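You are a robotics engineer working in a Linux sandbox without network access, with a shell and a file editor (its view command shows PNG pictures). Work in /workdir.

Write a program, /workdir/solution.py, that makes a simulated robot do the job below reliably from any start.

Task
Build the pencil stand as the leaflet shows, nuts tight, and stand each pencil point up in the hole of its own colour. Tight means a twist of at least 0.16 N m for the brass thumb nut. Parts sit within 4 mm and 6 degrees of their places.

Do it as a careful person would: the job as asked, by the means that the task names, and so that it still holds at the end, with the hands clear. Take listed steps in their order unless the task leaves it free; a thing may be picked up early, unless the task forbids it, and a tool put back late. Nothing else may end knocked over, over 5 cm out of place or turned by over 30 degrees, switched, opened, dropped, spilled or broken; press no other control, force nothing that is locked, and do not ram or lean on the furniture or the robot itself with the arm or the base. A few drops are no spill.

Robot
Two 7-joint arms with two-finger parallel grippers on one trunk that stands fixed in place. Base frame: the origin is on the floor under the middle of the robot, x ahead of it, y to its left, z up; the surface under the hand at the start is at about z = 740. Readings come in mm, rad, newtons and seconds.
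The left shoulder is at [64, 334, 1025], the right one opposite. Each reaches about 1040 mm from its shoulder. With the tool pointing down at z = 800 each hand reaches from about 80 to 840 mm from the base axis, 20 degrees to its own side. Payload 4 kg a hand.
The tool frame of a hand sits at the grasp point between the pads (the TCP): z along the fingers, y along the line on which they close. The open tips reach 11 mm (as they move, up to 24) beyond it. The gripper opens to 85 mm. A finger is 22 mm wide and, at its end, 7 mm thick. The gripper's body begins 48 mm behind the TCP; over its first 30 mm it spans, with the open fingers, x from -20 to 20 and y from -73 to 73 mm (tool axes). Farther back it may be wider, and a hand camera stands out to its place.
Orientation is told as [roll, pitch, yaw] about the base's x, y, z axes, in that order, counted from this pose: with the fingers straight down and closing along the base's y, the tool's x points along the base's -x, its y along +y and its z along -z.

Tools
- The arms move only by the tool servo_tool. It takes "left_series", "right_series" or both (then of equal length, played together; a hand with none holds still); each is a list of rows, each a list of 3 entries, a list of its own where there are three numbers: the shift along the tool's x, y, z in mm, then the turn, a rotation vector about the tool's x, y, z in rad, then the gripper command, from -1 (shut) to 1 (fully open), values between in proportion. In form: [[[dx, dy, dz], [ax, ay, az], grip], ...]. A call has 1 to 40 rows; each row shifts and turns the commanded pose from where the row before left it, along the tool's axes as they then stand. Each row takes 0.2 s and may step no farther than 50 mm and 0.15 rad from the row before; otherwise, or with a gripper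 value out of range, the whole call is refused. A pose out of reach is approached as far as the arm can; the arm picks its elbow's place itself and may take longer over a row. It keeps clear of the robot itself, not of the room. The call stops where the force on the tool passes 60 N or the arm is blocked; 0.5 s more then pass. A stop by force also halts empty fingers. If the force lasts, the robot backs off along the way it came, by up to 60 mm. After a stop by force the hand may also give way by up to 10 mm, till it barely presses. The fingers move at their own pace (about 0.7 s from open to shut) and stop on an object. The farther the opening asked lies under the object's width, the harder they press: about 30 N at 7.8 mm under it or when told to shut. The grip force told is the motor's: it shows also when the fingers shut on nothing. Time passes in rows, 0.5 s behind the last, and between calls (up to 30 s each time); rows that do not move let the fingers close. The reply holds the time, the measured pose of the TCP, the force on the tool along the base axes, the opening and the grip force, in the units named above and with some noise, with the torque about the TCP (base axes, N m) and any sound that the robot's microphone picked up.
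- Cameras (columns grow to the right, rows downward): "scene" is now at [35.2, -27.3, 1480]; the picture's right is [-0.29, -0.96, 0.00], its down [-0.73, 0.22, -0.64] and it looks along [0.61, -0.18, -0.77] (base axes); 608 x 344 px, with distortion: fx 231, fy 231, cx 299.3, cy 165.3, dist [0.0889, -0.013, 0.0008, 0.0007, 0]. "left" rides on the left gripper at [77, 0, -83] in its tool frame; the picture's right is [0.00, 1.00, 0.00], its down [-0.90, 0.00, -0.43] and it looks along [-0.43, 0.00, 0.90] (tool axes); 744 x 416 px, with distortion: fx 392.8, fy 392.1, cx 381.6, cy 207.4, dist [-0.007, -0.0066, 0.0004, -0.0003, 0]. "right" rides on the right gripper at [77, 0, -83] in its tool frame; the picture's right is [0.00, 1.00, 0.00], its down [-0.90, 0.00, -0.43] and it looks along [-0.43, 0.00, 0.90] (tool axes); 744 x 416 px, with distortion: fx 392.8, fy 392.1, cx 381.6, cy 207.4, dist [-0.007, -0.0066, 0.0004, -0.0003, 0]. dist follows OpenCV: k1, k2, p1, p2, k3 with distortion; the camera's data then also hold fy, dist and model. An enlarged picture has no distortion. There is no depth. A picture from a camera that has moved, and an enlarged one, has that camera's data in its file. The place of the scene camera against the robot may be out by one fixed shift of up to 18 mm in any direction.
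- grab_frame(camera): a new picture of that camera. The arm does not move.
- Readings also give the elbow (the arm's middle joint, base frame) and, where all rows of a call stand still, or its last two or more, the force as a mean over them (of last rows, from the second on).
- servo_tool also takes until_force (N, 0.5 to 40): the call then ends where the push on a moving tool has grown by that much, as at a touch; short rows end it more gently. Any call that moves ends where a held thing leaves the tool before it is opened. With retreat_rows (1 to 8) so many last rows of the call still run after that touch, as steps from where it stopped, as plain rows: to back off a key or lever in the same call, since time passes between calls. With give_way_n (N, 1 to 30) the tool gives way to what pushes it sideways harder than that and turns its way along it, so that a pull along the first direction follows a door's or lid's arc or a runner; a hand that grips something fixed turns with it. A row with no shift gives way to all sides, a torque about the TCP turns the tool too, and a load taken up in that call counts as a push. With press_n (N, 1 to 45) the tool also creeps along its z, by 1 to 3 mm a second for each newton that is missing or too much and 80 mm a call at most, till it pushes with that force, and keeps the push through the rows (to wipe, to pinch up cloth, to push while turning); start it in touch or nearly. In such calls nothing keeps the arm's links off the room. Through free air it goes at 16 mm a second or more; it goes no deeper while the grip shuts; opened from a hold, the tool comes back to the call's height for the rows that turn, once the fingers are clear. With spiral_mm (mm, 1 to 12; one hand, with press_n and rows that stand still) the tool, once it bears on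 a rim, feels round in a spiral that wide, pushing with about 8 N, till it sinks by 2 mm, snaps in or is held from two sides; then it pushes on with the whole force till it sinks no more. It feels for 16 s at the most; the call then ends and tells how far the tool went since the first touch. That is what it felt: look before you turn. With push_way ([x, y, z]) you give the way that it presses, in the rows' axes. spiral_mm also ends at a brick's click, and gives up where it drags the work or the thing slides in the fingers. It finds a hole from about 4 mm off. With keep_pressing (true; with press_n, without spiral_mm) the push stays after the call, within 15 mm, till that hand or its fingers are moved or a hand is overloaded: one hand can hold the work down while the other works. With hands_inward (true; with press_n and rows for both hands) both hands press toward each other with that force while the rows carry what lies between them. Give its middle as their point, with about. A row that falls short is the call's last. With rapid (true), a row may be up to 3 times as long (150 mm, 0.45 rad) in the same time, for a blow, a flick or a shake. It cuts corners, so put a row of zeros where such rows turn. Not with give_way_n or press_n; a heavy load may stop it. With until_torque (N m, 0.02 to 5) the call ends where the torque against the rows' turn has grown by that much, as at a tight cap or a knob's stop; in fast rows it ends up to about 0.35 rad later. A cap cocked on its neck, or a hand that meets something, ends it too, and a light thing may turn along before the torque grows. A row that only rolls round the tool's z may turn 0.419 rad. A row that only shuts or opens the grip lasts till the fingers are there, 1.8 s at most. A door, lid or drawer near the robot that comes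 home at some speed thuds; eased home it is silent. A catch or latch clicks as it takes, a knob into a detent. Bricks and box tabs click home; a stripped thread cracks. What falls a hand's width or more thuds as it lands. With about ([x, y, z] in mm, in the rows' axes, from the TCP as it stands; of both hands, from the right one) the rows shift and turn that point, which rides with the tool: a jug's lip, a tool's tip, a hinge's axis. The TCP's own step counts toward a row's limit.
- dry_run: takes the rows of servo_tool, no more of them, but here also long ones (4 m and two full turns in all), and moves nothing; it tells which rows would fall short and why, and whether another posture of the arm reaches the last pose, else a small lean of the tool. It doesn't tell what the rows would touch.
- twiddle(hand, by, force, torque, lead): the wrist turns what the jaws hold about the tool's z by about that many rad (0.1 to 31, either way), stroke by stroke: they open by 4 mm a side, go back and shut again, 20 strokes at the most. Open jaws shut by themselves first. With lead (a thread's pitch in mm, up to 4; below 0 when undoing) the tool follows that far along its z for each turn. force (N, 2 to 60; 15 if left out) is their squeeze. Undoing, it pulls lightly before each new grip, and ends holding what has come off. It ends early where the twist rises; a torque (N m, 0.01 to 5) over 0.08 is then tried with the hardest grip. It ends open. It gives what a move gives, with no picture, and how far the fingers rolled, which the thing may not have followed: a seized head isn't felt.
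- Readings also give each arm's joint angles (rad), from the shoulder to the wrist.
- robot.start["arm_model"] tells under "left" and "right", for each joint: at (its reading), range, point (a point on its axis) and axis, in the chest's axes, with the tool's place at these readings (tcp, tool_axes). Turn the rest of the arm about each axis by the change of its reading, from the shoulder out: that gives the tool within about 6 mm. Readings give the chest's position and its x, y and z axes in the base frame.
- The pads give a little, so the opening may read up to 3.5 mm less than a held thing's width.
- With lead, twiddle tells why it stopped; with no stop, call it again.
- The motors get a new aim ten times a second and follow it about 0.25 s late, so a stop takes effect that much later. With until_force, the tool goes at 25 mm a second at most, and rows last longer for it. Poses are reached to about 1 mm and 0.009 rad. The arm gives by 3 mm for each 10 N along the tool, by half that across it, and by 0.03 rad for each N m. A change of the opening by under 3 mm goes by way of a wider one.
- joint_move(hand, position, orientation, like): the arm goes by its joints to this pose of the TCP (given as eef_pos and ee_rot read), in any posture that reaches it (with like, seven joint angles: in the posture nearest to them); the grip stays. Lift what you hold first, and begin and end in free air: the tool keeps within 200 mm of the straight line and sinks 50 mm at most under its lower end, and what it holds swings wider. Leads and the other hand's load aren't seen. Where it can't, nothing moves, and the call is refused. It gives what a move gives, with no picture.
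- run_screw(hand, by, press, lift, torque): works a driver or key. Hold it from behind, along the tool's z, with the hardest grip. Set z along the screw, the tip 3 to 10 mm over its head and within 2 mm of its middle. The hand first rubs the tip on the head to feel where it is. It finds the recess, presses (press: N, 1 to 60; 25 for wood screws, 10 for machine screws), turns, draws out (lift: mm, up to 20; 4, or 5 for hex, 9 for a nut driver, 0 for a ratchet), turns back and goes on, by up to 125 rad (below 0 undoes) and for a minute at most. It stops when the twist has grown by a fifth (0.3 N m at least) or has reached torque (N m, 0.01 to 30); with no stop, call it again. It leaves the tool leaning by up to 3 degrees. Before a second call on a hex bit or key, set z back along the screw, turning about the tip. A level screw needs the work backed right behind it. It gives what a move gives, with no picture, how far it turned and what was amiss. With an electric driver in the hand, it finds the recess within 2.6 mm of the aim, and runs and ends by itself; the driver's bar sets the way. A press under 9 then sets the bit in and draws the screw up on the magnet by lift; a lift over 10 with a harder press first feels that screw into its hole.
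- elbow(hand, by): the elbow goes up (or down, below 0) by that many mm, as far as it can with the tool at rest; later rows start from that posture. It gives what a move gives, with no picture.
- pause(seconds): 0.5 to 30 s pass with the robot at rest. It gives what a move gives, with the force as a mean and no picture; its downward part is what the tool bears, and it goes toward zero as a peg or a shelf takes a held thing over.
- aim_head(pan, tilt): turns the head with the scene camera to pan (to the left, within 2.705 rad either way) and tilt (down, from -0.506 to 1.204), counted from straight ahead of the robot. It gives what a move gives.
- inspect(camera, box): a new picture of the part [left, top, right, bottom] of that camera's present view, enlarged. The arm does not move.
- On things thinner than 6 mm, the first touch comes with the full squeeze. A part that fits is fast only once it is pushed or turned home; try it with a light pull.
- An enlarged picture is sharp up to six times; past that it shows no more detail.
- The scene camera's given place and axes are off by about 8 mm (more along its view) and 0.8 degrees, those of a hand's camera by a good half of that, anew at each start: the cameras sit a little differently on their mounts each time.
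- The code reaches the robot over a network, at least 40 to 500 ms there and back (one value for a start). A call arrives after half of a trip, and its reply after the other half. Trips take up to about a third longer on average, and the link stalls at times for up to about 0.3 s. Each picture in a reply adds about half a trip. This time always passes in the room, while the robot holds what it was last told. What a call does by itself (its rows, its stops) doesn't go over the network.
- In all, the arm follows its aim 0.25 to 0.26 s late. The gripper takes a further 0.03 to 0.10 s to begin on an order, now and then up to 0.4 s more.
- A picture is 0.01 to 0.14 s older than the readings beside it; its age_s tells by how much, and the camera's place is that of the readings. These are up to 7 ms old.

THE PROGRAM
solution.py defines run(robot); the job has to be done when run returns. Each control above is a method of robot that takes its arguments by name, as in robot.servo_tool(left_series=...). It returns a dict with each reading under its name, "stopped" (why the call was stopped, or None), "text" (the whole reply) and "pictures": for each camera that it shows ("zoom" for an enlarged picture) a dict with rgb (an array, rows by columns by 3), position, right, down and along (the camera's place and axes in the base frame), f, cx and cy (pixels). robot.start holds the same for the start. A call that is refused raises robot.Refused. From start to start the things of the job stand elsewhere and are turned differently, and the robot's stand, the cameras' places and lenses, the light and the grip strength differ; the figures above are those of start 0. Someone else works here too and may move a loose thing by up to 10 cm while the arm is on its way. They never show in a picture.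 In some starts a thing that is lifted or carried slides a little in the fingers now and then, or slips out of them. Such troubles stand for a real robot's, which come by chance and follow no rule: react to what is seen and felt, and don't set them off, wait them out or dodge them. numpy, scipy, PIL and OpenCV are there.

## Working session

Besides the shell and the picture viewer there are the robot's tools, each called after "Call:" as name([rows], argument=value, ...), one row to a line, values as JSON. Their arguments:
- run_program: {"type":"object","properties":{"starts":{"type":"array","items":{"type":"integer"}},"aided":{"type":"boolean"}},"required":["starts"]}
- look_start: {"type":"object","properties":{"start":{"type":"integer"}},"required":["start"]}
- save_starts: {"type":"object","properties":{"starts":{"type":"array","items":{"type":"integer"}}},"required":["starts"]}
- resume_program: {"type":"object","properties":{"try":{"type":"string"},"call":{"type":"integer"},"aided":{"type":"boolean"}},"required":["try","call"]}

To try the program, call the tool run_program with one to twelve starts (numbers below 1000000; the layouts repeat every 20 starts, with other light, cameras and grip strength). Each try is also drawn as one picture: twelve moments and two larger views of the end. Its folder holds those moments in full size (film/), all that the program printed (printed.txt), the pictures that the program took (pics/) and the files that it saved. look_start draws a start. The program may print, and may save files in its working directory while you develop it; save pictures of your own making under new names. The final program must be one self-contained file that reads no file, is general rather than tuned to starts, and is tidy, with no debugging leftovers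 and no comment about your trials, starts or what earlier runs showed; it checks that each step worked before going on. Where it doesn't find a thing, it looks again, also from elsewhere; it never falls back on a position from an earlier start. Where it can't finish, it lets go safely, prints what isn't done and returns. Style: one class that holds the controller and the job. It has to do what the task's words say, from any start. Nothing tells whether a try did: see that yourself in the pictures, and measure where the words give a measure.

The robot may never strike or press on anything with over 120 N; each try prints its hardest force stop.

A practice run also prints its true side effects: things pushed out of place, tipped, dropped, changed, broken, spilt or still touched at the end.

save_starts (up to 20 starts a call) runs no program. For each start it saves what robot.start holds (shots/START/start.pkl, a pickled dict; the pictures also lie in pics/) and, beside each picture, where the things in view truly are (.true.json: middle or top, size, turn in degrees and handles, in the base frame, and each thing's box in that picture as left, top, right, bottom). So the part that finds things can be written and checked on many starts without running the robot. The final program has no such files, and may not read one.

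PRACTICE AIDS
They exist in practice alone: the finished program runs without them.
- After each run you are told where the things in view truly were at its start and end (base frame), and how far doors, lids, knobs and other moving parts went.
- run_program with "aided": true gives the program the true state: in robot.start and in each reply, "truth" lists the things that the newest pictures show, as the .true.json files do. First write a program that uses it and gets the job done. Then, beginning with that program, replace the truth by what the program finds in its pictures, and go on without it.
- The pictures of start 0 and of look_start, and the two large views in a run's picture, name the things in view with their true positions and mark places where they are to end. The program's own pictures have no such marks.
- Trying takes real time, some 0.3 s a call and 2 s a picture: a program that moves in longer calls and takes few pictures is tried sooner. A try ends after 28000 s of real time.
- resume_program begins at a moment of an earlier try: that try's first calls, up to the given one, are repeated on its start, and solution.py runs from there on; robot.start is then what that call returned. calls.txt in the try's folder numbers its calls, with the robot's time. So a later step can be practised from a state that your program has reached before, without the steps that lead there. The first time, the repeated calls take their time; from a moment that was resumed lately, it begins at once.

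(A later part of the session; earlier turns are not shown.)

```bash
cd /workdir; cat dev/p1_geom.py dev/p5_job.py
```

```text
import math
from itertools import product
from operator import itemgetter
from types import SimpleNamespace as Item

import cv2
import numpy as np
from scipy import ndimage
from scipy.optimize import least_squares, linear_sum_assignment
from scipy.spatial import cKDTree
from scipy.spatial.transform import Rotation

rad = math.radians
UP = np.array([0.0, 0.0, 1.0])
HANDS = ("left", "right")
TABLE = 740.0
UPPER_ARM, FOREARM, WRIST = 420.8, 314.5, 309.5
CAMERA_AT = np.array([77.0, 0.0, -83.0])
CAMERA_AXES = np.array([[0, -0.903, -0.43], [1, 0, 0], [0, -0.43, 0.903]])
SIGHTLINE = np.array([-0.334, 0.0, 0.943])
TABLE_COLOUR = np.array([120, 132, 134], np.float32)
HOLE_CIRCLE, HOLE_RADIUS, STUD_CIRCLE = 56.0, 4.65, 36.0
BASE_TOP = 766.0
RADIUS = {"base": 71.5, "stud": 3.0, "spacer": 9.0, "ring": 69.5, "nut": 11.5, "cup": 20.0, "pencil": 3.8}
LENGTH = {"base": 26.0, "stud": 66.0, "spacer": 50.0, "ring": 8.0, "nut": 10.0, "cup": 85.0, "pencil": 175.0}
WIDTH = {"spacer": 18.0, "ring": 51.0, "nut": 23.0, "cup": 40.0, "pencil": 7.6}
NUT_COLLAR, NUT_PITCH, NUT_TORQUE = 4.0, 1.0, 0.22
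PENCIL_CONE, POCKET_DEPTH = 13.0, 10.0
STEPS = [(kind, k) for kind, count in (("base", 1), ("spacer", 3), ("ring", 1), ("nut", 3), ("cup", 1), ("pencil", 12))
         for k in range(count)]
CHAMFER = {"base": 2.0, "ring": 1.2}
PAINTS = {"red": (171, 40, 40), "orange": (196, 108, 30), "yellow": (195, 170, 25), "green": (55, 125, 40),
          "teal": (35, 130, 135), "blue": (45, 70, 160), "purple": (108, 68, 150), "pink": (204, 126, 165),
          "white": (205, 203, 205), "grey": (128, 130, 135), "black": (45, 42, 42), "brown": (110, 70, 45)}
WOOD = (160, 115, 90)
LACQUERS = {"red": (151, 19, 20), "orange": (177, 85, 16), "yellow": (157, 126, 9), "green": (66, 148, 44),
            "teal": (17, 147, 156), "blue": (36, 63, 171), "purple": (99, 40, 141), "pink": (172, 89, 121),
            "white": (156, 149, 147), "grey": (114, 113, 120), "black": (30, 22, 24), "brown": (105, 58, 26)}


def name_of(kind, k):
    return f"the {list(PAINTS)[k]} pencil" if kind == "pencil" else f"{kind} {k + 1}"


def altered(item, **changes):
    return Item(**{**vars(item), **changes})


def unit(v):
    v = np.asarray(v, float)
    return v / np.maximum(np.linalg.norm(v, axis=-1, keepdims=True), 1e-9)


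def norm(v):
    return float(np.linalg.norm(v))


def wrap(angle, period=2 * math.pi):
    return (angle + period / 2) % period - period / 2


def level(angle):
    return np.array([math.cos(angle), math.sin(angle), 0.0])


def bearing(v):
    return math.atan2(v[1], v[0])


def turn(rotvec):
    return cv2.Rodrigues(np.array(rotvec, float))[0]


def turn_of(R):
    return Rotation.from_matrix(R).as_rotvec()


def swing(a, b):
    """The rotation vector of the shortest turn that takes direction a to b."""
    axis = np.cross(a, b)
    return unit(axis) * math.atan2(norm(axis), np.dot(a, b))


def tool_axes(heading, lean=0.0):
    """Fingers down with the camera toward heading, then the tips swung that way by lean."""
    x = level(heading) * math.cos(lean) + UP * math.sin(lean)
    z = level(heading) * math.sin(lean) - UP * math.cos(lean)
    return np.c_[x, np.cross(z, x), z]


def wrist_distance(shoulder, p, R):
    return norm(p - WRIST * R[:, 2] - shoulder)


def roll_of(shoulder, p, R):
    """The hand's roll, counted from the posture with the camera facing away from the shoulder."""
    plain = turn(swing(-UP, R[:, 2])) @ tool_axes(bearing(p - WRIST * R[:, 2] - shoulder))
    return math.atan2(R[:, 0] @ plain[:, 1], R[:, 0] @ plain[:, 0])


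def reach(shoulder, p, R):
    """How far (mm) a pose lies within the reach of an arm with its elbow up and its wrist bent down."""
    span = p - WRIST * R[:, 2] - shoulder
    d, side = norm(span), unit(np.cross(UP, span))
    bend = math.acos(np.clip((FOREARM ** 2 + d * d - UPPER_ARM ** 2) / (2 * FOREARM * d), -1, 1))
    forearm = turn(side * bend) @ span / d
    return min(729 - d, d - 280, (span - FOREARM * forearm) @ np.cross(side, UP) - 80,
               200 * (R[:, 2] @ np.cross(side, forearm) - 0.2), 200 * (R[:, 2] @ forearm + 0.35),
               200 * (rad(140) - abs(roll_of(shoulder, p, R))), norm((shoulder + span)[:2] * [1, 0.7]) - 200)


def strain(shoulder, p, R):
    """A cost that grows as the hand leans and rolls."""
    return 60 * (1 + R[2, 2]) + 8 * abs(roll_of(shoulder, p, R))

class PencilStand:
    """Drives the two arms and builds the stand. A step that goes wrong raises RuntimeError."""

    def __init__(self, robot):
        self.robot, self.now = robot, robot.start
        model = robot.start["arm_model"]
        self.shoulder = {h: np.r_[model[h]["point"][0][:2], model[h]["point"][1][2]] + robot.start["chest position"]
                         for h in HANDS}
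        self.lens = {h: robot.start["pictures"][h] for h in HANDS}
        self.gap = dict.fromkeys(HANDS, 85.0)
        self.held = dict.fromkeys(HANDS)
        self.cameras = {h: plain_camera() for h in HANDS}
        self.aim = {h: self.pose(h) for h in HANDS}
        self.base = np.array([600, -100, BASE_TOP, 0])
        self.built = [part_at("base", self.base[:3] - 13 * UP)]
        self.built += [part_at("stud", foot + 33 * UP) for foot in studs_of(self.base)]
        self.loose = []
        self.board = self.tray = self.leaflet = self.felt = np.zeros((0, 3))

    # Moving

    def pose(self, hand):
        R = Rotation.from_euler("xyz", self.now[hand + "_ee_rot"]).as_matrix() @ np.diag([-1.0, 1.0, -1.0])
        return self.now[hand + "_eef_pos"] + self.cameras[hand].bias, R

    def load(self, hand):
        """What the hand holds, in the base frame."""
        return carried(self.held[hand], *self.pose(hand))

    def steps(self, hand, waypoints, stride=48.0):
        """Poses one row apart through the waypoints, rolling the way that the last joint allows."""
        p0, R0 = self.aim[hand]
        roll = roll_of(self.shoulder[hand], p0, R0)
        if abs(roll) > rad(150):
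            roll = math.copysign(roll, self.now[hand + "_joint angles"][6] * (1 if hand == "left" else -1))
        path = []
        for p1, R1 in waypoints:
            tilt = swing(R0[:, 2], R1[:, 2])
            change = roll_of(self.shoulder[hand], p1, R1) - roll
            twist = change + wrap(turn_of((turn(tilt) @ R0).T @ R1)[2] - change)
            n = math.ceil(max(norm(tilt) / 0.14, norm(p1 - p0) / stride, 1))
            spare = max(abs(twist) - math.sqrt((0.145 * n) ** 2 - norm(tilt) ** 2), 0) * np.sign(twist)
            count = math.ceil(abs(spare) / 0.41)
            path += [(p0, R0 @ turn([0, 0, spare * (k + 1) / count])) for k in range(count)]
            path += [(p0 + (p1 - p0) * s, turn(tilt * s) @ R0 @ turn([0, 0, spare + (twist - spare) * s]))
                     for s in np.r_[1:n + 1, n] / n]
            p0, R0, roll = p1, R1, roll + change
        return path[:-1]

    def play(self, paths, **options):
        """Runs the hands along their paths; returns why they stopped early, or None."""
        count, stop = max(map(len, paths.values())), None
        for first in range(0, count, 40):
            poses = {hand: [self.aim[hand]] + [path[min(k, len(path) - 1)] for k in range(first, min(first + 40, count))]
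                     for hand, path in paths.items()}
            self.now = self.robot.servo_tool(**options, **{hand + "_series": [
                [(R.T @ (q - p)).round(3).tolist(), turn_of(R.T @ Q).round(6).tolist(), self.gap[hand] / 42.5 - 1]
                for (p, R), (q, Q) in zip(rows, rows[1:])] for hand, rows in poses.items()})
            self.aim.update({hand: rows[-1] for hand, rows in poses.items()})
            stop = self.now["stopped"] or next((key for key in self.now if "out of reach" in key), None)
            if stop:
                break
        for hand in paths:
            (p, R), (q, Q) = self.aim[hand], self.pose(hand)
            off = turn_of(Q @ R.T)
            log("      miss", q - p, off * 1000)
            if stop or "press_n" in options or norm(q - p) > 4 or norm(off) > 0.02:
                self.aim[hand] = q, Q
            else:
                self.aim[hand] = p + (q - p) * (0.8 if count > 6 else 0.4), turn(0.3 * off) @ R
        for hand, held in self.held.items():
            if held and (self.now[hand + "_grip_width"] < 0.8 * WIDTH[held.kind] - 3.5
                         or f"({hand} hand): the held thing left" in (stop or "")):
                self.held[hand] = None
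                raise RuntimeError(f"the {held.kind} slipped out of the {hand} hand")
        return stop

    def move(self, hand, *waypoints, stride=48.0):
        stop = self.play({hand: self.steps(hand, waypoints, stride)})
        if stop:
            raise RuntimeError(f"the {hand} hand was stopped: {stop}")

    def shift(self, hand, by, stride=25.0):
        p, R = self.aim[hand]
        self.move(hand, (p + by, R), stride=stride)

    def feel(self, hand, by, force, stride=5.0):
        """Shifts the hand until it touches something; tells whether it did."""
        p, R = self.aim[hand]
        return bool(self.play({hand: self.steps(hand, [(p + by, R)], stride)}, until_force=force))

    def settle(self, hand, p, R, tip=(0, 0, 0)):
        """Moves to the pose, again if the point tip of the tool's frame has missed its place."""
        for _ in range(3):
            self.move(hand, (p, R), stride=25.0)
            q, Q = self.pose(hand)
            if norm(p + R @ tip - q - Q @ tip) < 1.3:
                break

    def grip(self, hand, gap):
        self.gap[hand] = gap
        self.play({hand: [self.aim[hand]]})
        return self.now[hand + "_grip_width"]

    def withdraw(self, hand, gap, back=30.0):
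        """Opens the fingers to gap and draws them back."""
        self.held[hand] = None
        self.grip(hand, gap)
        self.shift(hand, -back * self.aim[hand][1][:, 2], min(back / 2, 40))

    def obstacles(self, but=None):
        return np.vstack([self.leaflet, self.felt] + [surface(part) for part in self.loose + self.built if part is not but])

    def ground(self):
        return np.vstack([self.board, self.tray])

    def room(self, hand, p, R, points):
        """The least distance of the hand at this pose, and of its load, from the points and the table."""
        held = self.held[hand]
        gap = WIDTH[held.kind] if held else self.gap[hand]
        low = min(lowest(p, R, gap), underside(carried(held, p, R)) if held else 1e3)
        return min(clearance(points, p, R, gap, held), low - TABLE, 20 + 5 * (729 - wrist_distance(self.shoulder[hand], p, R)))

    def route(self, hand, p, R, vias=()):
        """A path to the pose, no higher than it needs to be to keep clear of everything."""
        other = HANDS[hand == "left"]
        points = np.vstack([self.obstacles(), self.ground()[::3], hand_points(*self.pose(other), self.gap[other])])
        p0, R0 = self.aim[hand]
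        enough = min(18, self.room(hand, p0, R0, points), self.room(hand, p, R, points)) - 1

        def raised(q, Q, z):
            q = np.r_[q[:2], z]
            while wrist_distance(self.shoulder[hand], q, Q) > 727:
                q[:2] += 4 * unit((self.shoulder[hand] - q + WRIST * Q[:, 2])[:2])
            return q, Q

        inward = (p0 + p) / 2 + 130 * unit(self.shoulder[hand] - (p0 + p) / 2)
        best = -math.inf, None
        for rise in (0, 25, 50, 80, 120, 170, 230):
            z = min(max(p0[2], p[2]) + rise, 1150)
            for via in ([], *vias, [inward]):
                way = [raised(p0, R0, z)] * bool(z > p0[2] + 1) + [raised(q, R, z) for q in via]
                way += [raised(p, R, z)] * bool(z > p[2] + 1) + [(p, R)]
                least = 18
                for pose in self.steps(hand, way, 20.0):
                    least = min(least, self.room(hand, *pose, points))
                    if least <= best[0]:
                        break
                if least >= enough:
                    return self.steps(hand, way)
                best = max(best, (least, way), key=itemgetter(0))
        if best[0] < min(2, enough):
            raise RuntimeError(f"no free way for the {hand} hand")
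        return self.steps(hand, best[1])

    def travel(self, vias=(), **poses):
        stop = self.play({hand: self.route(hand, *pose, vias) for hand, pose in poses.items()})
        if stop:
            raise RuntimeError(f"a hand was stopped on its way: {stop}")

    def swing_to(self, hand, p, R, joints):
        """Lifts the hand high, and takes it by its joints to the pose, in a posture near these angles."""
        p0, R0 = self.aim[hand]
        back = p0 - 50 * R0[:, 2]
        self.play({hand: self.steps(hand, [(back, R0), (np.r_[back[:2], max(back[2], 1100)], R0)])})
        angles = Rotation.from_matrix(R @ np.diag([-1.0, 1.0, -1.0])).as_euler("xyz")
        self.now = self.robot.joint_move(hand=hand, position=p.tolist(), orientation=angles.tolist(), like=joints)
        self.aim[hand] = self.pose(hand)

    def park(self, hand):
        """Takes the hand aside, with its elbow up and its wrist bent down."""
        side, joints = 1 if hand == "left" else -1, self.now[hand + "_joint angles"]
        p, R = np.array([420, side * 520, 1080.0]), tool_axes(rad(-side * 20), rad(15))
        if joints[1] < 0 or joints[5] < 0:
            self.swing_to(hand, p, R, [-0.5, 0.3, 0, 1.6, 0, 1.1, 0])
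        else:
            self.travel(**{hand: (p, R)})

    # Looking

    def viewpoint(self, hand, target, heading, slant, distance, spins):
        """A free pose whose camera sees the target along about this heading and slant from the vertical."""
        options, shoulder = [], self.shoulder[hand]
        for h, s, d, spin in product(range(-90, 91, 15), (0, -10, 10), (0, 60, 130), spins):
            R = tool_axes(heading + rad(h), rad(slant + s + 19.5)) @ turn(SIGHTLINE * rad(spin))
            p = target - R @ (CAMERA_AT + (distance + d) * SIGHTLINE)
            if reach(shoulder, p, R) > 10:
                cost = abs(h) + 2 * abs(s) + 0.3 * d + 15 * abs(math.sin(rad(spin))) + strain(shoulder, p, R)
                options.append((cost, p, R))
        points = self.obstacles()
        for _, p, R in sorted(options, key=itemgetter(0)):
            if self.room(hand, p, R, points) > 19:
                return p, R
        raise RuntimeError("no place to look from")

    def look(self, hand, target, radius=1e3):
        """A picture from the hand's camera, enlarged to show radius (mm) around the target."""
        lens = self.lens[hand]
        p, R = self.pose(hand)
        q = (R.T @ (target - p) - CAMERA_AT) @ CAMERA_AXES
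        size = np.array(lens["rgb"].shape[1::-1])
        half = size / size[1] * np.clip(lens["f"] * (radius + 10) / max(q[2], 50), 40, size[1] / 2)
        middle = np.clip([lens["cx"], lens["cy"]] + lens["f"] * q[:2] / max(q[2], 50), half, size - half)
        reply = self.robot.inspect(camera=hand, box=[int(x) for x in np.r_[middle - half, middle + half]])
        return make_view(reply["pictures"]["zoom"], self.cameras[hand], norm(q), self.now[hand + "_grip_width"])

    def look_from(self, hand, target, radius, *angles, spins=range(0, 360, 45)):
        """One picture for each (heading from the arm's own, slant, distance)."""
        views = []
        for heading, slant, distance in angles:
            heading = bearing(target - self.shoulder[hand]) + rad(heading)
            self.travel(**{hand: self.viewpoint(hand, target, heading, slant, distance, spins)})
            views.append(self.look(hand, target, radius))
        return views

    def overview(self, variant=0):
        """Slanting pictures of the whole work from both hands."""
        views, swerve = [], (0, 20, -20)[variant % 3]
        for x, y, heading, slant in ((560, 130, 75, 32), (660, 130, 15, 20)):
            targets = {"left": np.array([x, y - 70, TABLE]), "right": np.array([x, -y - 70, TABLE])}
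            self.travel(**{h: self.viewpoint(h, targets[h], rad(side * heading + swerve), slant, 450, (0, 45, -45))
                           for h, side in zip(HANDS, (-1, 1))})
            views += [self.look(h, targets[h]) for h in HANDS]
        return views

    def calibrate(self):
        """Finds the base, and sets the colours and true places of both hand cameras by it."""
        self.cameras = {h: plain_camera() for h in HANDS}
        self.travel(left=(np.array([430, 200, 1080.0]), tool_axes(rad(-15))),
                    right=(np.array([440, -330, 1080.0]), tool_axes(0)))
        for variant in range(3):
            views = self.overview(variant)
            for camera in self.cameras.values():
                camera.gain = TABLE_COLOUR / np.mean([table_colour(v) for v in views if v.camera is camera], 0)
            score, base = max((find_wheel(v, "base", [600, -100, BASE_TOP], (250, 400)) for v in views[1::2]),
                              key=itemgetter(0))
            if score > 0.45:
                break
        else:
            raise RuntimeError("the base is not to be seen")
        self.set_base(base)
        self.leaflet = find_leaflet(views, self.built[0])
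        self.park("left")
        close = self.look_from("right", base[:3], 72, (90, 22, 250), (-90, 22, 250), spins=[0])
        outward = bearing(base[:3] - self.shoulder["right"])
        for side in (1, -1):
            beside = base[:3] + 100 * level(outward + side * rad(100))
            self.travel(right=self.viewpoint("right", beside, outward + math.pi, 20, 300, [180]))
            close.append(self.look("right", base[:3], 72))
        base, share = fit_camera(close, base)
        if share < 0.6:
            raise RuntimeError("the base does not show clearly")
        self.set_base(turned_to_fit(close, base, self.on_base()[1:]))
        self.park("right")
        close = self.look_from("left", base[:3], 72, (45, 30, 320), (-45, 30, 280), spins=[0])
        close += [v for v in views[::2] if in_sight(v, self.built[0])]
        self.cameras["left"].bias += (base - fit_camera(close, base, known=base)[0])[:3]
        self.park("left")
        return views

    def on_base(self):
        """What is built so far, in the base's own frame."""
        return [in_tool(part, self.base[:3], turn(self.base[3] * UP)) for part in self.built]

    def set_base(self, base):
        self.built = [carried(part, base[:3], turn(base[3] * UP)) for part in self.on_base()]
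        self.base = base

    def wheel(self):
        """The kind and pose of the stand's topmost wheel."""
        for part in self.built:
            if part.kind == "ring":
                return "ring", np.r_[end_of(part, 1), bearing(part.red)]
        return "base", self.base

    def unhidden(self, view, shift=0.0):
        """The view without the things that stand in front of the stand's wheel."""
        things = [altered(part, at=part.at + shift) for part in self.built if part.kind in ("nut", "cup", "pencil")]
        things += [self.load("right")] if self.held["right"] else []
        top = self.wheel()[1][2]
        return covered(view, [points[points[:, 2] > top - 4] for points in map(surface, things) if points[:, 2].max() > top])

    def check_stand(self):
        """Corrects the stand's place by a picture from where the right hand is, and returns the picture."""
        kind, wheel = self.wheel()
        view = self.look("right", wheel[:3], 85)
        seen, share = fit_wheel_edges([self.unhidden(view)], kind, wheel, (3, 3, 0.01, 0.05), reaches=(3, 2, 1, 0.6))
        log("STAND", share, (seen - wheel) * [1, 1, 1, 57])
        if share < 0.3:
            self.find_stand()
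            return None
        self.set_base(self.base + seen - wheel)
        return view

    def find_stand(self):
        """Finds the stand anew, near where it was."""
        kind, wheel = self.wheel()
        seen = wheel
        for radius, half, distance in ((190, 130, 340), (80, 12, 260)):
            views = self.look_from("right", seen[:3], radius, (70, 25, distance), (-70, 25, distance))
            score, seen = max((find_wheel(v, kind, seen[:3], half) for v in views), key=itemgetter(0))
        views = [self.unhidden(view, seen[:3] - wheel[:3]) for view in views]
        seen, share = fit_wheel_edges(views, kind, seen, (3, 3, 0.01, 0.05), reaches=(2, 1, 0.6))
        log("FOUND STAND", score, share, seen)
        if share < 0.3:
            raise RuntimeError("the stand is not to be seen")
        self.set_base(turned_to_fit(views, seen, self.on_base()[1:]) if kind == "base" else self.base + seen - wheel)

    def take_stock(self, views):
        """Lists the loose parts and the low things that the fingers must not land on."""
        centre, half = np.array([600, -130, 0]), (270, 420)
        known = list(self.built)
        self.loose = []
        if not self.count("ring"):
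            score, ring = max((find_wheel(v, "ring", centre + 768 * UP, half) for v in views), key=itemgetter(0))
            if score > 0.66:
                self.loose.append(part_at("ring", ring[:3] - 4 * UP, red=level(ring[3])))
        for kind, total in (("cup", 1), ("spacer", 3), ("nut", 3)):
            self.loose += find_parts(views, kind, centre, half, known + self.loose)[:total - self.count(kind)]
        self.tray = find_flat(views, "tray", TABLE + 16, centre - [0, 300, 0], (300, 400))
        self.board = find_flat(views, "board", TABLE + 8, centre, (300, 500))

    def count(self, kind):
        return sum(part.kind == kind for part in self.built)

    def examine(self, part):
        """The part's exact pose, from two close pictures."""
        size = math.hypot(RADIUS[part.kind], LENGTH[part.kind] / 2)
        views = self.look_from("right", part.at, size + 15, (55, 40, 240), (-55, 40, 240))
        if part.kind == "ring":
            scores, sightings = zip(*[find_wheel(v, "ring", end_of(part, 1), 25) for v in views])
            wheel, share = fit_wheel(views, "ring", sightings)
            log("RING", scores, wheel, share)
            if min(scores) < 0.6 or share < 0.3:
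                raise RuntimeError("the ring is not where it was")
            part.at, part.red = wheel[:3] - 4 * UP, level(wheel[3])
            return
        others = [other for other in self.loose + self.built if other is not part]
        guesses = find_parts(views, part.kind, part.at, size + 15, others)
        guesses = sorted(guesses, key=lambda other: norm(other.at - part.at))[:1] + [part]
        found, share = max((fit_part(views, guess, 3, 0.1, (2, 1, 0.6)) for guess in guesses),
                           key=lambda fit: fit[1] + 0.1 * (fit[0].axis @ guesses[0].axis > 0))
        if found.axis[2] > math.cos(rad(4)):
            found, share = fit_part(views, part_at(part.kind, found.at), 2, 1e-4, (1, 0.6))
        if share < 0.4 or max(filled(view, found) for view in views) < 0.3:
            raise RuntimeError(f"the {part.kind} is not where it was")
        log("EXAMINED", found, share, underside(found), [filled(view, found) for view in views])
        floors = self.base[2] - LENGTH["base"] + np.array([0, 8])
        sink = min(underside(found) - floors, key=abs)
        part.at, part.axis = found.at - sink * UP * (abs(sink) < 3), found.axis
```

```bash
cd /workdir; cat dev/p6_parts.py dev/p7_pencils.py dev/p8_top.py
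```

```text
    # Handling parts

    def placing(self, held, goals, points, margin=5.0):
        """The easiest free pose of the right hand that sets what it holds on one of the goals."""
        shoulder, gap = self.shoulder["right"], WIDTH[held.kind] + 8
        options = [(strain(shoulder, p, R) + goal.cost, p, R, goal) for goal in goals for p, R in poses_for(held, goal)
                   if R[2, 2] < -0.4 and (goal.drop == 0 or held.kind != "nut" or R[2, 2] < -0.999)]
        for _, p, R, goal in sorted(options, key=itemgetter(0)):
            if (min(reach(shoulder, q, R) for q in (p, p + (goal.drop + 15) * UP)) > margin
                    and lowest(p, R, gap) > TABLE + 1 and clearance(points, p, R, gap) > 0.5):
                return p, R, goal
        return None

    def gripping(self, part, goals):
        """The easiest grip on the part that also lets the hand set it on one of the goals."""
        shoulder, things = self.shoulder["right"], self.obstacles(but=part)
        options = sorted(((cost + strain(shoulder, p, R) / 2, p, R, top) for cost, p, R, top in grips_on(part)
                          if lowest(p, R, WIDTH[part.kind]) > TABLE + 1 and reach(shoulder, p, R) > 7),
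                         key=itemgetter(0))
        hopeless = set()
        for spare, room in ((12, 6), (7, 1.5)):
            gap = WIDTH[part.kind] + spare
            for _, p, R, top in options:
                held = in_tool(top, p, R)
                key = tuple(np.round(np.r_[held.at, 50 * held.axis, 50 * getattr(held, "red", UP)]))
                if key in hopeless or clearance(self.ground(), p, R, gap) < 1.2 or any(
                        clearance(things, p - back * R[:, 2], R, gap) < room for back in (0, 15, 35)):
                    continue
                if self.placing(held, goals, things, 8):
                    return p, R, gap, top
                hopeless.add(key)
        return None

    def rests_for(self, part):
        """Free places within easy reach where the part can be set down, upright if possible."""
        points = np.vstack([self.obstacles(but=part), self.ground()])
        grid = floor_plan(np.array([490, -240, TABLE]), (140, 320), 20.0).reshape(-1, 3)
        free = cKDTree(points[:, :2]).query(grid[:, :2])[0] - (75 if part.kind == "pencil" else RADIUS[part.kind])
        far = np.linalg.norm((grid - self.shoulder["right"])[:, :2], axis=1)
        cost = 8 * np.maximum(70 - free, 0) + np.abs(far - 520) + 0.2 * np.linalg.norm(grid - part.at, axis=1)
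        spot = grid[cost.argmin()]
        if part.kind == "ring":
            return [[part_at("ring", spot + 4 * UP, red=level(rad(a)), drop=0, cost=0) for a in range(0, 360, 30)]]
        if part.kind == "pencil":
            return [[part_at("pencil", spot + (10 + 88 * rise) * UP, level(rad(a)) + rise * UP, drop=0, cost=100 * rise)
                     for a in range(0, 360, 30) for rise in (0, 0.55)]]
        home = bearing(self.shoulder["right"] - spot)
        return [[standing_on(part.kind, spot, drop=0, cost=0)],
                [part_at(part.kind, spot + RADIUS[part.kind] * UP, level(home + rad(a)), drop=0, cost=abs(a))
                 for a in range(-90, 91, 30)]]

    def pick(self, part, p, R, gap, top):
        """Takes the part with the right hand and lifts it."""
        self.gap["right"] = gap
        self.travel(right=(p - 35 * R[:, 2], R))
        view = self.look("right", part.at, math.hypot(RADIUS[part.kind], LENGTH[part.kind] / 2) + 10)
        seen, share = fit_part([view], top, (2, 2, 0.01), 1e-4, (2, 1, 0.6))
        log("SEEN", seen, share, seen.at - part.at, *([colour_gap(lacquer_of([view], seen), part.lacquer, 0.15), fit_ends([view], altered(seen, lacquer=lacquer_of([view], seen)), 20)] if part.kind == "pencil" else []))
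        if share < 0.25 or norm(seen.at - part.at) > 3:
            raise RuntimeError(f"the {part.kind} has moved")
        p = p + (seen.at - part.at) / 2
        self.settle("right", p - 25 * R[:, 2], R)
        if self.feel("right", p - self.aim["right"][0], 6) and norm(p - self.pose("right")[0]) > (4.8 if part.kind == "pencil" else 2.5):
            q, R = self.pose("right")
            self.felt = np.vstack([self.felt] + [q + R @ [x, side * (gap / 2 + 4), fingertip(gap)] for x in (-6, 6) for side in (-1, 1)])
            self.withdraw("right", gap)
            raise RuntimeError(f"a finger touched something beside the {part.kind}")
        if not -4 < self.grip("right", 0) - WIDTH[part.kind] < 2:
            self.withdraw("right", gap)
            raise RuntimeError(f"the fingers did not close on the {part.kind}")
        held = in_tool(altered(seen, at=(seen.at + part.at) / 2), *self.pose("right"))
        held.at[1] = math.copysign(44, held.at[1]) if part.kind == "ring" else 0
        self.held["right"] = held
        self.loose = [other for other in self.loose if other is not part]
        self.shift("right", 25 * UP)
        log("HELD", held)

    def set_down(self, goals):
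        way = self.placing(self.held["right"], goals, self.obstacles())
        if not way:
            raise RuntimeError(f"the {self.held['right'].kind} cannot be set down in this grip")
        p, R, goal = way
        self.travel(right=(p + 15 * UP, R))
        self.settle("right", p + 10 * UP, R)
        self.feel("right", -22 * UP, 3, 2.5)
        self.withdraw("right", WIDTH[goal.kind] + 8)
        self.loose.append(goal)
        return goal

    def fetch(self, kind, goals):
        """Gets a part of this kind into the right hand, in a grip that suits one of the goals."""
        parts = [part for part in self.loose if part.kind == kind]
        if not parts:
            raise RuntimeError(f"no {kind} is to be seen")
        part = min(parts, key=lambda part: norm(part.at - self.base[:3]))
        for _ in range(4):
            self.examine(part)
            grip = self.gripping(part, goals)
            if grip:
                return self.pick(part, *grip)
            for rests in self.rests_for(part):
                grip = self.gripping(part, rests)
                if grip:
                    break
            else:
                raise RuntimeError(f"the {kind} cannot be gripped where it is")
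            self.pick(part, *grip)
            part = self.set_down(rests)
        raise RuntimeError(f"the {kind} cannot be brought upright")

    def seats(self, kind, k):
        """Where the k-th part of this kind belongs, and through what drop it gets there."""
        centre, foot = self.base[:3], studs_of(self.base)[k % 3]
        if kind == "ring":
            near = unit(self.shoulder["right"] - centre)
            reds = [level(self.base[3] + rad(a)) for a in (0, 120, 240)]
            return [part_at(kind, centre + 54 * UP, red=red, drop=16, cost=-30 * red @ near) for red in reds]
        at, drop = {"spacer": (foot, 66), "nut": (foot + 58 * UP, 8), "cup": (centre, 58)}[kind]
        return [standing_on(kind, at, drop=drop, cost=0)]

    def check_load(self, view):
        """Corrects how the right hand holds its load, by a picture from its own camera."""
        seen, share = fit_part([view], self.load("right"), 2, 0.03, (4, 2, 1, 0.6))
        log("LOAD", share, in_tool(seen, *self.pose("right")), self.held["right"])

    def seating(self, kind, k):
        way = self.placing(self.held["right"], self.seats(kind, k), self.obstacles())
        if not way:
            raise RuntimeError(f"the {kind} cannot be seated in this grip")
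        return way

    def insert(self, kind, k):
        """Lowers what the right hand holds onto its seat."""
        view = None
        while not view:
            p, R, goal = self.seating(kind, k)
            self.travel(right=(p + (goal.drop + 12) * UP, R))
            view = self.look("right", self.load("right").at, 80) if kind == "ring" else self.check_stand()
        self.check_load(view)
        p, R, goal = self.seating(kind, k)
        self.settle("right", p + (goal.drop + 5) * UP, R, end_of(self.held["right"], -1))

        def left():
            return self.load("right").at[2] - goal.at[2]

        log("ABOVE", self.load("right").at - goal.at)
        self.feel("right", -11 * UP, 7, 2.0)
        for width in (2, 4):
            log("TOUCH", self.load("right").at - goal.at)
            if left() > goal.drop - (1 if kind == "nut" else 3):
                self.play({"right": [self.aim["right"]]}, press_n=8, spiral_mm=width, push_way=(R.T @ -UP).round(4).tolist())
        if kind != "nut" and 2 < left() < goal.drop - 3:
            if left() > 12:
                self.feel("right", (6 - left()) * UP, 8)
            self.feel("right", -(left() + 5) * UP, 4, 1.5)
        log("TOUCH", self.load("right").at - goal.at)
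        if kind != "nut" and left() > 3:
            self.shift("right", (goal.drop + 12 - left()) * UP)
            raise RuntimeError(f"the {kind} did not go home")
        return goal

    def tighten(self, goal):
        """Runs the nut in the right hand down its stud until it is tight."""
        nut, self.held["right"] = self.held["right"], None
        self.gap["right"], rolled = WIDTH["nut"] + 10, 0.0
        try:
            for _ in range(5):
                self.now = self.robot.twiddle(hand="right", by=31, force=15, torque=NUT_TORQUE, lead=NUT_PITCH)
                self.aim["right"] = self.pose("right")
                rolled += self.now["fingers rolled"]
                sunk = goal.at[2] - carried(nut, *self.pose("right")).at[2]
                log("TWIDDLE", rolled, sunk)
                if self.now["stopped"] and rolled > 25:
                    return
                if sunk > 0:
                    self.shift("right", (sunk + 1) * UP)
            raise RuntimeError("the nut did not get tight")
        finally:
            self.shift("right", 30 * UP, 15)

    def fit(self, kind, k):
        self.fetch(kind, self.seats(kind, k))
        goal = self.insert(kind, k)
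        if kind == "nut":
            self.tighten(goal)
        else:
            self.withdraw("right", WIDTH[kind] + 8)
        self.built.append(goal)
        self.check_stand()

    # Handling pencils. The right hand picks one up, the left turns it upright, and the right takes it by its point.

    def scan(self, centre, distance, swerve=0):
        """Two pictures of a patch of the table, from its left and from its right, at the same brightness."""
        views, heading = [], np.clip(90 + (520 - centre[0]) / 4, 60, 130)
        for side in (1, -1):
            self.travel(right=self.viewpoint("right", centre - [15, 0, 0], rad(side * heading + swerve), 22, distance, [side * heading]))
            if self.gap["right"] < 85:
                self.grip("right", 85.0)
            views.append(self.look("right", centre))
            views[-1].image *= np.clip(TABLE_COLOUR.mean() / (table_colour(views[-1]) * views[-1].camera.gain).mean(), 0.75, 1.3)
        return views

    def survey_tray(self, colours, swerve):
        """Finds the tray, and lists the pencils of these colours that lie in it."""
        centre = self.tray.mean(0) if len(self.tray) else self.base[:3] - [0, 300, 10]
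        self.tray = find_flat(self.scan(centre, 460, swerve), "tray", TABLE + 16, centre, 330)
        if len(self.tray):
            centre = self.tray.mean(0)
            found = find_pencils(self.scan(centre, 340, swerve), centre, np.ptp(self.tray, axis=0)[:2] / 2 + 40)
            self.loose = name_pencils(found, colours, self.loose)
            log("TRAY", centre, np.ptp(self.tray, axis=0), found, self.loose)

    def search_table(self, colour, near, swerve):
        """Looks the table over, patch by patch, for the pencil of this colour."""
        patches = [np.array([x, y, TABLE]) for x in (370, 560, 720) for y in (-620, -400, -180, 40)]
        for centre in sorted(patches, key=lambda centre: norm(centre - near)):
            try:
                views = self.scan(centre, 440, swerve)
            except RuntimeError:
                self.park("right")
                continue
            found = [p for p in find_pencils(views, centre, 200) if all(distance_to(q, p.at) > 4 for q in self.loose + self.built)]
            log("PATCH", centre, found)
            for pencil in name_pencils(found, [colour], []):
                heading = math.degrees(bearing(pencil.axis) - bearing(pencil.at - self.shoulder["right"]))
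                views = self.look_from("right", pencil.at, 105, (heading + 90, 25, 290), (heading - 90, 25, 290))
                pencil = at_rest(fit_pencil(views, pencil, 4, 0.04, 20))
                log("CLOSE", pencil)
                if pencil.score > 0.3:
                    self.loose.append(pencil)
                    return pencil
        raise RuntimeError(f"the {colour} pencil is not to be seen")

    def locate(self, k, trial):
        """The k-th pencil; after a trouble it is looked for anew."""
        colours, swerve, near = list(PAINTS)[k:], (0, 0, 20, -20)[trial % 4], self.pose("right")[0]
        self.loose = [part for part in self.loose if hasattr(part, "colour")]
        if trial or all(pencil.colour != colours[0] for pencil in self.loose):
            self.park("left")
            self.survey_tray(colours, swerve)
        return next((p for p in self.loose if p.colour == colours[0]), None) or self.search_table(colours[0], near, swerve)

    def meeting(self):
        """The place beside the stand where the hands meet, and the axes of the left and the right hand there."""
        place = np.array([min(self.base[0] - 132, 410), self.base[1] - 242, TABLE + 110])
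        return place, tool_axes(rad(-75), rad(90)), tool_axes(rad(15))

    def pencil_grip(self, pencil):
        """A free pose of the right hand, with its opening, that grips the pencil across."""
        shoulder, things, ground = self.shoulder["right"], self.obstacles(but=pencil), self.ground()
        stand = np.vstack([surface(part) for part in self.built])
        options = []
        for along, side, lean in product(range(-70, 71, 10), (-1, 1), (0, -15, 15, -30, 30)):
            x, pinch = side * pencil.axis, pencil.at + along * pencil.axis
            z = turn(x * rad(lean)) @ unit(x * x[2] - UP)
            p, R = pinch - (fingertip(15) - 7) * z, np.c_[x, np.cross(z, x), z]
            if reach(shoulder, p, R) > 7 and lowest(p - 4 * z, R, 12) > TABLE - 1.5:
                cramped = clearance(np.vstack([stand, ground[ground[:, 2] > pinch[2] - 3]]), p, R, 15) < 4
                options.append((abs(along - 8) + 3 * abs(lean) + 150 * cramped + strain(shoulder, p, R), p, R))
        for (gap, room), (_, p, R) in product(((14, 0), (12, 0), (11, -2)), sorted(options, key=itemgetter(0))):
            if all(clearance(things, p - back * R[:, 2], R, gap) > room for back in (3, 15, 35)):
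                return p, R, gap
        raise RuntimeError(f"the {pencil.colour} pencil cannot be gripped where it is")

    def hand_over(self, giver, taker, p, back):
        """The taker goes on to p and grips the pencil; the giver lets go and draws back."""
        if self.feel(taker, p - self.aim[taker][0], 4) and norm(p - self.pose(taker)[0]) > 3:
            self.withdraw(taker, 44, 60)
            raise RuntimeError(f"the {taker} hand touched the pencil too soon")
        pencil, kept, self.held[giver] = self.load(giver), self.held[giver], None
        if self.grip(taker, 0) < 3:
            self.held[giver] = kept
            self.withdraw(taker, 44, 60)
            raise RuntimeError(f"the {taker} hand did not get the pencil")
        held = in_tool(pencil, *self.pose(taker))
        log("HANDED", held)
        self.held[taker] = altered(held, at=held.at * [1, 0, 1], axis=unit(held.axis * [1, 0, 1]))
        self.withdraw(giver, 44, back)

    def turn_upright(self):
        """Changes the right hand's grip from across the pencil to along it, with the point inside the hand."""
        (place, upright, R), held = self.meeting(), self.held["right"]
        ahead, self.gap["left"] = upright[:, 2], 44.0
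        if self.pose("left")[1][2, 2] < -0.5:
            self.travel(right=(place + 100 * ahead, R))
            self.swing_to("left", place - 110 * ahead + 250 * UP, upright @ turn([0, -0.2, 0]), [1.1, 0.5, 0, 1.6, 0, -0.8, 0])
            self.travel(left=(place - 110 * ahead, upright))
        axis, taken = R[:, 0] * np.sign(held.axis[0]), -held.at[0] * held.axis[0]
        taken += -46 if taken > -25 else 46
        place = place + max(taken + 20, 0) * UP + 22 * R[:, 0] * (taken * held.axis[0] > 0)
        p, Q = place - (fingertip(8) - 9) * ahead, np.c_[axis, np.cross(ahead, axis), ahead]
        self.travel(right=(place - taken * axis - R @ held.at, R), left=(p - 95 * ahead, Q))
        self.move("left", (p - 30 * ahead, Q))
        self.hand_over("right", "left", p + self.load("right").at + taken * axis - place, 110 - taken)
        self.move("left", (self.aim["left"][0], upright))
        pencil = self.load("left")
        p = pencil.at + 48 * pencil.axis + fingertip(8) * UP
        self.move("right", (p + 50 * UP, R))
        self.hand_over("left", "right", p, 95)

    def gauge(self):
        """Shows the pencil to the left hand's camera, and corrects its place in the right hand if it has slid."""
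        (place, _, R), held = self.meeting(), self.held["right"]
        self.travel(right=(place - 30 * UP - R @ end_of(held, -1), R))
        seen, share = fit_in_jaws(self.look("left", place + 25 * UP, 80), held, *self.pose("right"))
        log("GAUGE", share, end_of(seen, -1) - end_of(held, -1), end_of(seen, 1) - end_of(held, 1))
        if share > 0.8 and norm(end_of(seen, -1) - end_of(held, -1)) > 1.8:
            self.held["right"] = seen

    def threading(self, hole, R, z):
        """The pose that holds the pencil through the hole with its butt at height z, as upright as the reach allows."""
        shoulder, butt = self.shoulder["right"], end_of(self.held["right"], -1)
        for lean in np.radians(np.arange(0, 10, 0.25)):
            tilt = turn(lean * unit(np.cross(hole - shoulder, UP)))
            p = hole + (z - hole[2]) * tilt[:, 2] - tilt @ R @ butt
            if wrist_distance(shoulder, p, tilt @ R) < 725:
                break
        return p, tilt @ R

    def carry_round(self, k):
        """Carries the pencil round the stand to just above the k-th hole; returns the hand's axes there."""
        wheel, held = self.wheel()[1], self.held["right"]
        hole, (p0, R0) = holes_of(wheel)[k], self.aim["right"]
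        first, last = bearing(p0 - wheel[:3]), bearing(hole - wheel[:3])
        outward = bearing(hole - self.shoulder["right"])
        start = wrap(bearing(R0[:, 0]) - outward)
        end = wrap(last + math.pi / 2 - outward, math.pi)
        sweep, way = wrap(last - first), []
        for s in np.linspace(0, 1, 2 + int(abs(sweep) / 0.5)):
            R = tool_axes(outward + start + s * (end - start))
            R = turn(swing(R @ held.axis, UP)) @ R
            way.append(self.threading(around(wheel[:3], 95, first + s * sweep), R, wheel[2] + 17))
        self.move("right", (np.r_[p0[:2], way[0][0][2]], R0), *way, self.threading(hole, R, wheel[2] + 13))
        return R

    def sink(self, k, R):
        """Lowers the pencil through the k-th hole; tells whether it came to stand in its pocket."""
        top, floor, butt = self.wheel()[1][2], self.base[2], end_of(self.held["right"], -1)
        heights = np.r_[np.arange(top + 4, top - 5, -2), np.linspace(top - 14, floor + 12, 5), np.arange(floor + 4, floor - 22, -2)]
        reached = top
        for nudge in ((0, 0, 0), (0, 0, 0), (1.8, 0, 0), (-1.8, 0, 0), (0, 1.8, 0), (0, -1.8, 0)):
            hole, start = holes_of(self.wheel()[1])[k] + R @ nudge, min(reached, top) + 6
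            p, Q = self.threading(hole, R, start)
            self.settle("right", p, Q, butt)
            log("ABOVE", end_of(self.load("right"), -1) - hole)
            miss = self.aim["right"][0] - p
            path = [self.threading(hole, R, z) for z in heights[heights < start]]
            touched = self.play({"right": [(p + miss, Q) for p, Q in path]}, until_force=4)
            reached = end_of(self.load("right"), -1)[2]
            log("SUNK", end_of(self.load("right"), -1) - hole)
            if touched and reached < floor - POCKET_DEPTH / 2 - 1:
                return True
        self.move("right", self.threading(hole, R, top + 30), stride=15.0)
        return False

    def stand(self, k, trial):
        """Stands the k-th pencil in its hole."""
        pencil = self.locate(k, trial)
        self.pick(pencil, *self.pencil_grip(pencil), pencil)
        self.turn_upright()
        for _ in range(3):
            self.gauge()
            R = self.carry_round(k)
            if self.check_stand() and self.sink(k, R):
                pocket = np.r_[holes_of(self.wheel()[1])[k][:2], self.base[2] - POCKET_DEPTH]
                self.built.append(standing_on("pencil", pocket, colour=pencil.colour, lacquer=pencil.lacquer))
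                self.withdraw("right", 16, 65)
                return
        raise RuntimeError(f"the {pencil.colour} pencil did not go into its pocket")

    # The whole job

    def put_down(self):
        """Sets what the hands hold on the table, and takes the left hand aside."""
        if self.held["left"]:
            self.park("right")
            p, R = self.aim["left"][0], self.meeting()[1] @ turn([0, 0, 0.5])
            self.move("left", (p, R), (p + (TABLE + 15 - lowest(p, R, 44)) * UP, R), stride=25.0)
            self.withdraw("left", 44)
        self.park("left")
        if self.held["right"]:
            self.set_down(sum(self.rests_for(self.load("right")), []))

    def attempt(self, kind, k, trial):
        if trial:
            self.put_down()
        if kind == "base":
            self.take_stock(self.calibrate())
        elif kind == "pencil" and self.count(kind) == k:
            self.stand(k, trial)
        elif self.count(kind) == k:
            if trial:
                self.park("right")
                self.gap["right"] = 85.0
                self.take_stock(self.overview(trial))
                log(self.loose)
                self.park("left")
            self.fit(kind, k)

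    def persist(self, kind, k):
        """Takes one step of the leaflet, looking anew after each trouble; tells whether it is done."""
        self.felt = np.zeros((0, 3))
        for trial in range(6):
            try:
                self.attempt(kind, k, trial)
                return True
            except (RuntimeError, self.robot.Refused) as trouble:
                print(f"Trouble with {name_of(kind, k)}: {trouble}.")
        return False

    def look_over(self):
        """The pencils that do not show where they were stood."""
        views = self.look_from("right", self.base[:3] + 90 * UP, 110, (60, 55, 330), (-60, 55, 330), spins=[0])
        pencils = [part for part in self.built if part.kind == "pencil"]
        shares = [max(fit_part([view], pencil, 1, 0.01, (2, 1))[1] for view in views) for pencil in pencils]
        log("LOOK OVER", np.round(shares, 2).tolist())
        return [pencil for pencil, share in zip(pencils, shares) if share < 0.2]

    def build(self):
        undone = list(STEPS)
        while undone and self.persist(*undone[0]):
            undone.pop(0)
        if undone:
            print("Not done: " + ", ".join(name_of(*step) for step in undone) + ".")
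        for closing in (self.put_down, self.look_over, lambda: self.park("right")):
            try:
                closing()
            except (RuntimeError, self.robot.Refused) as trouble:
                print(f"Trouble at the end: {trouble}.")
```

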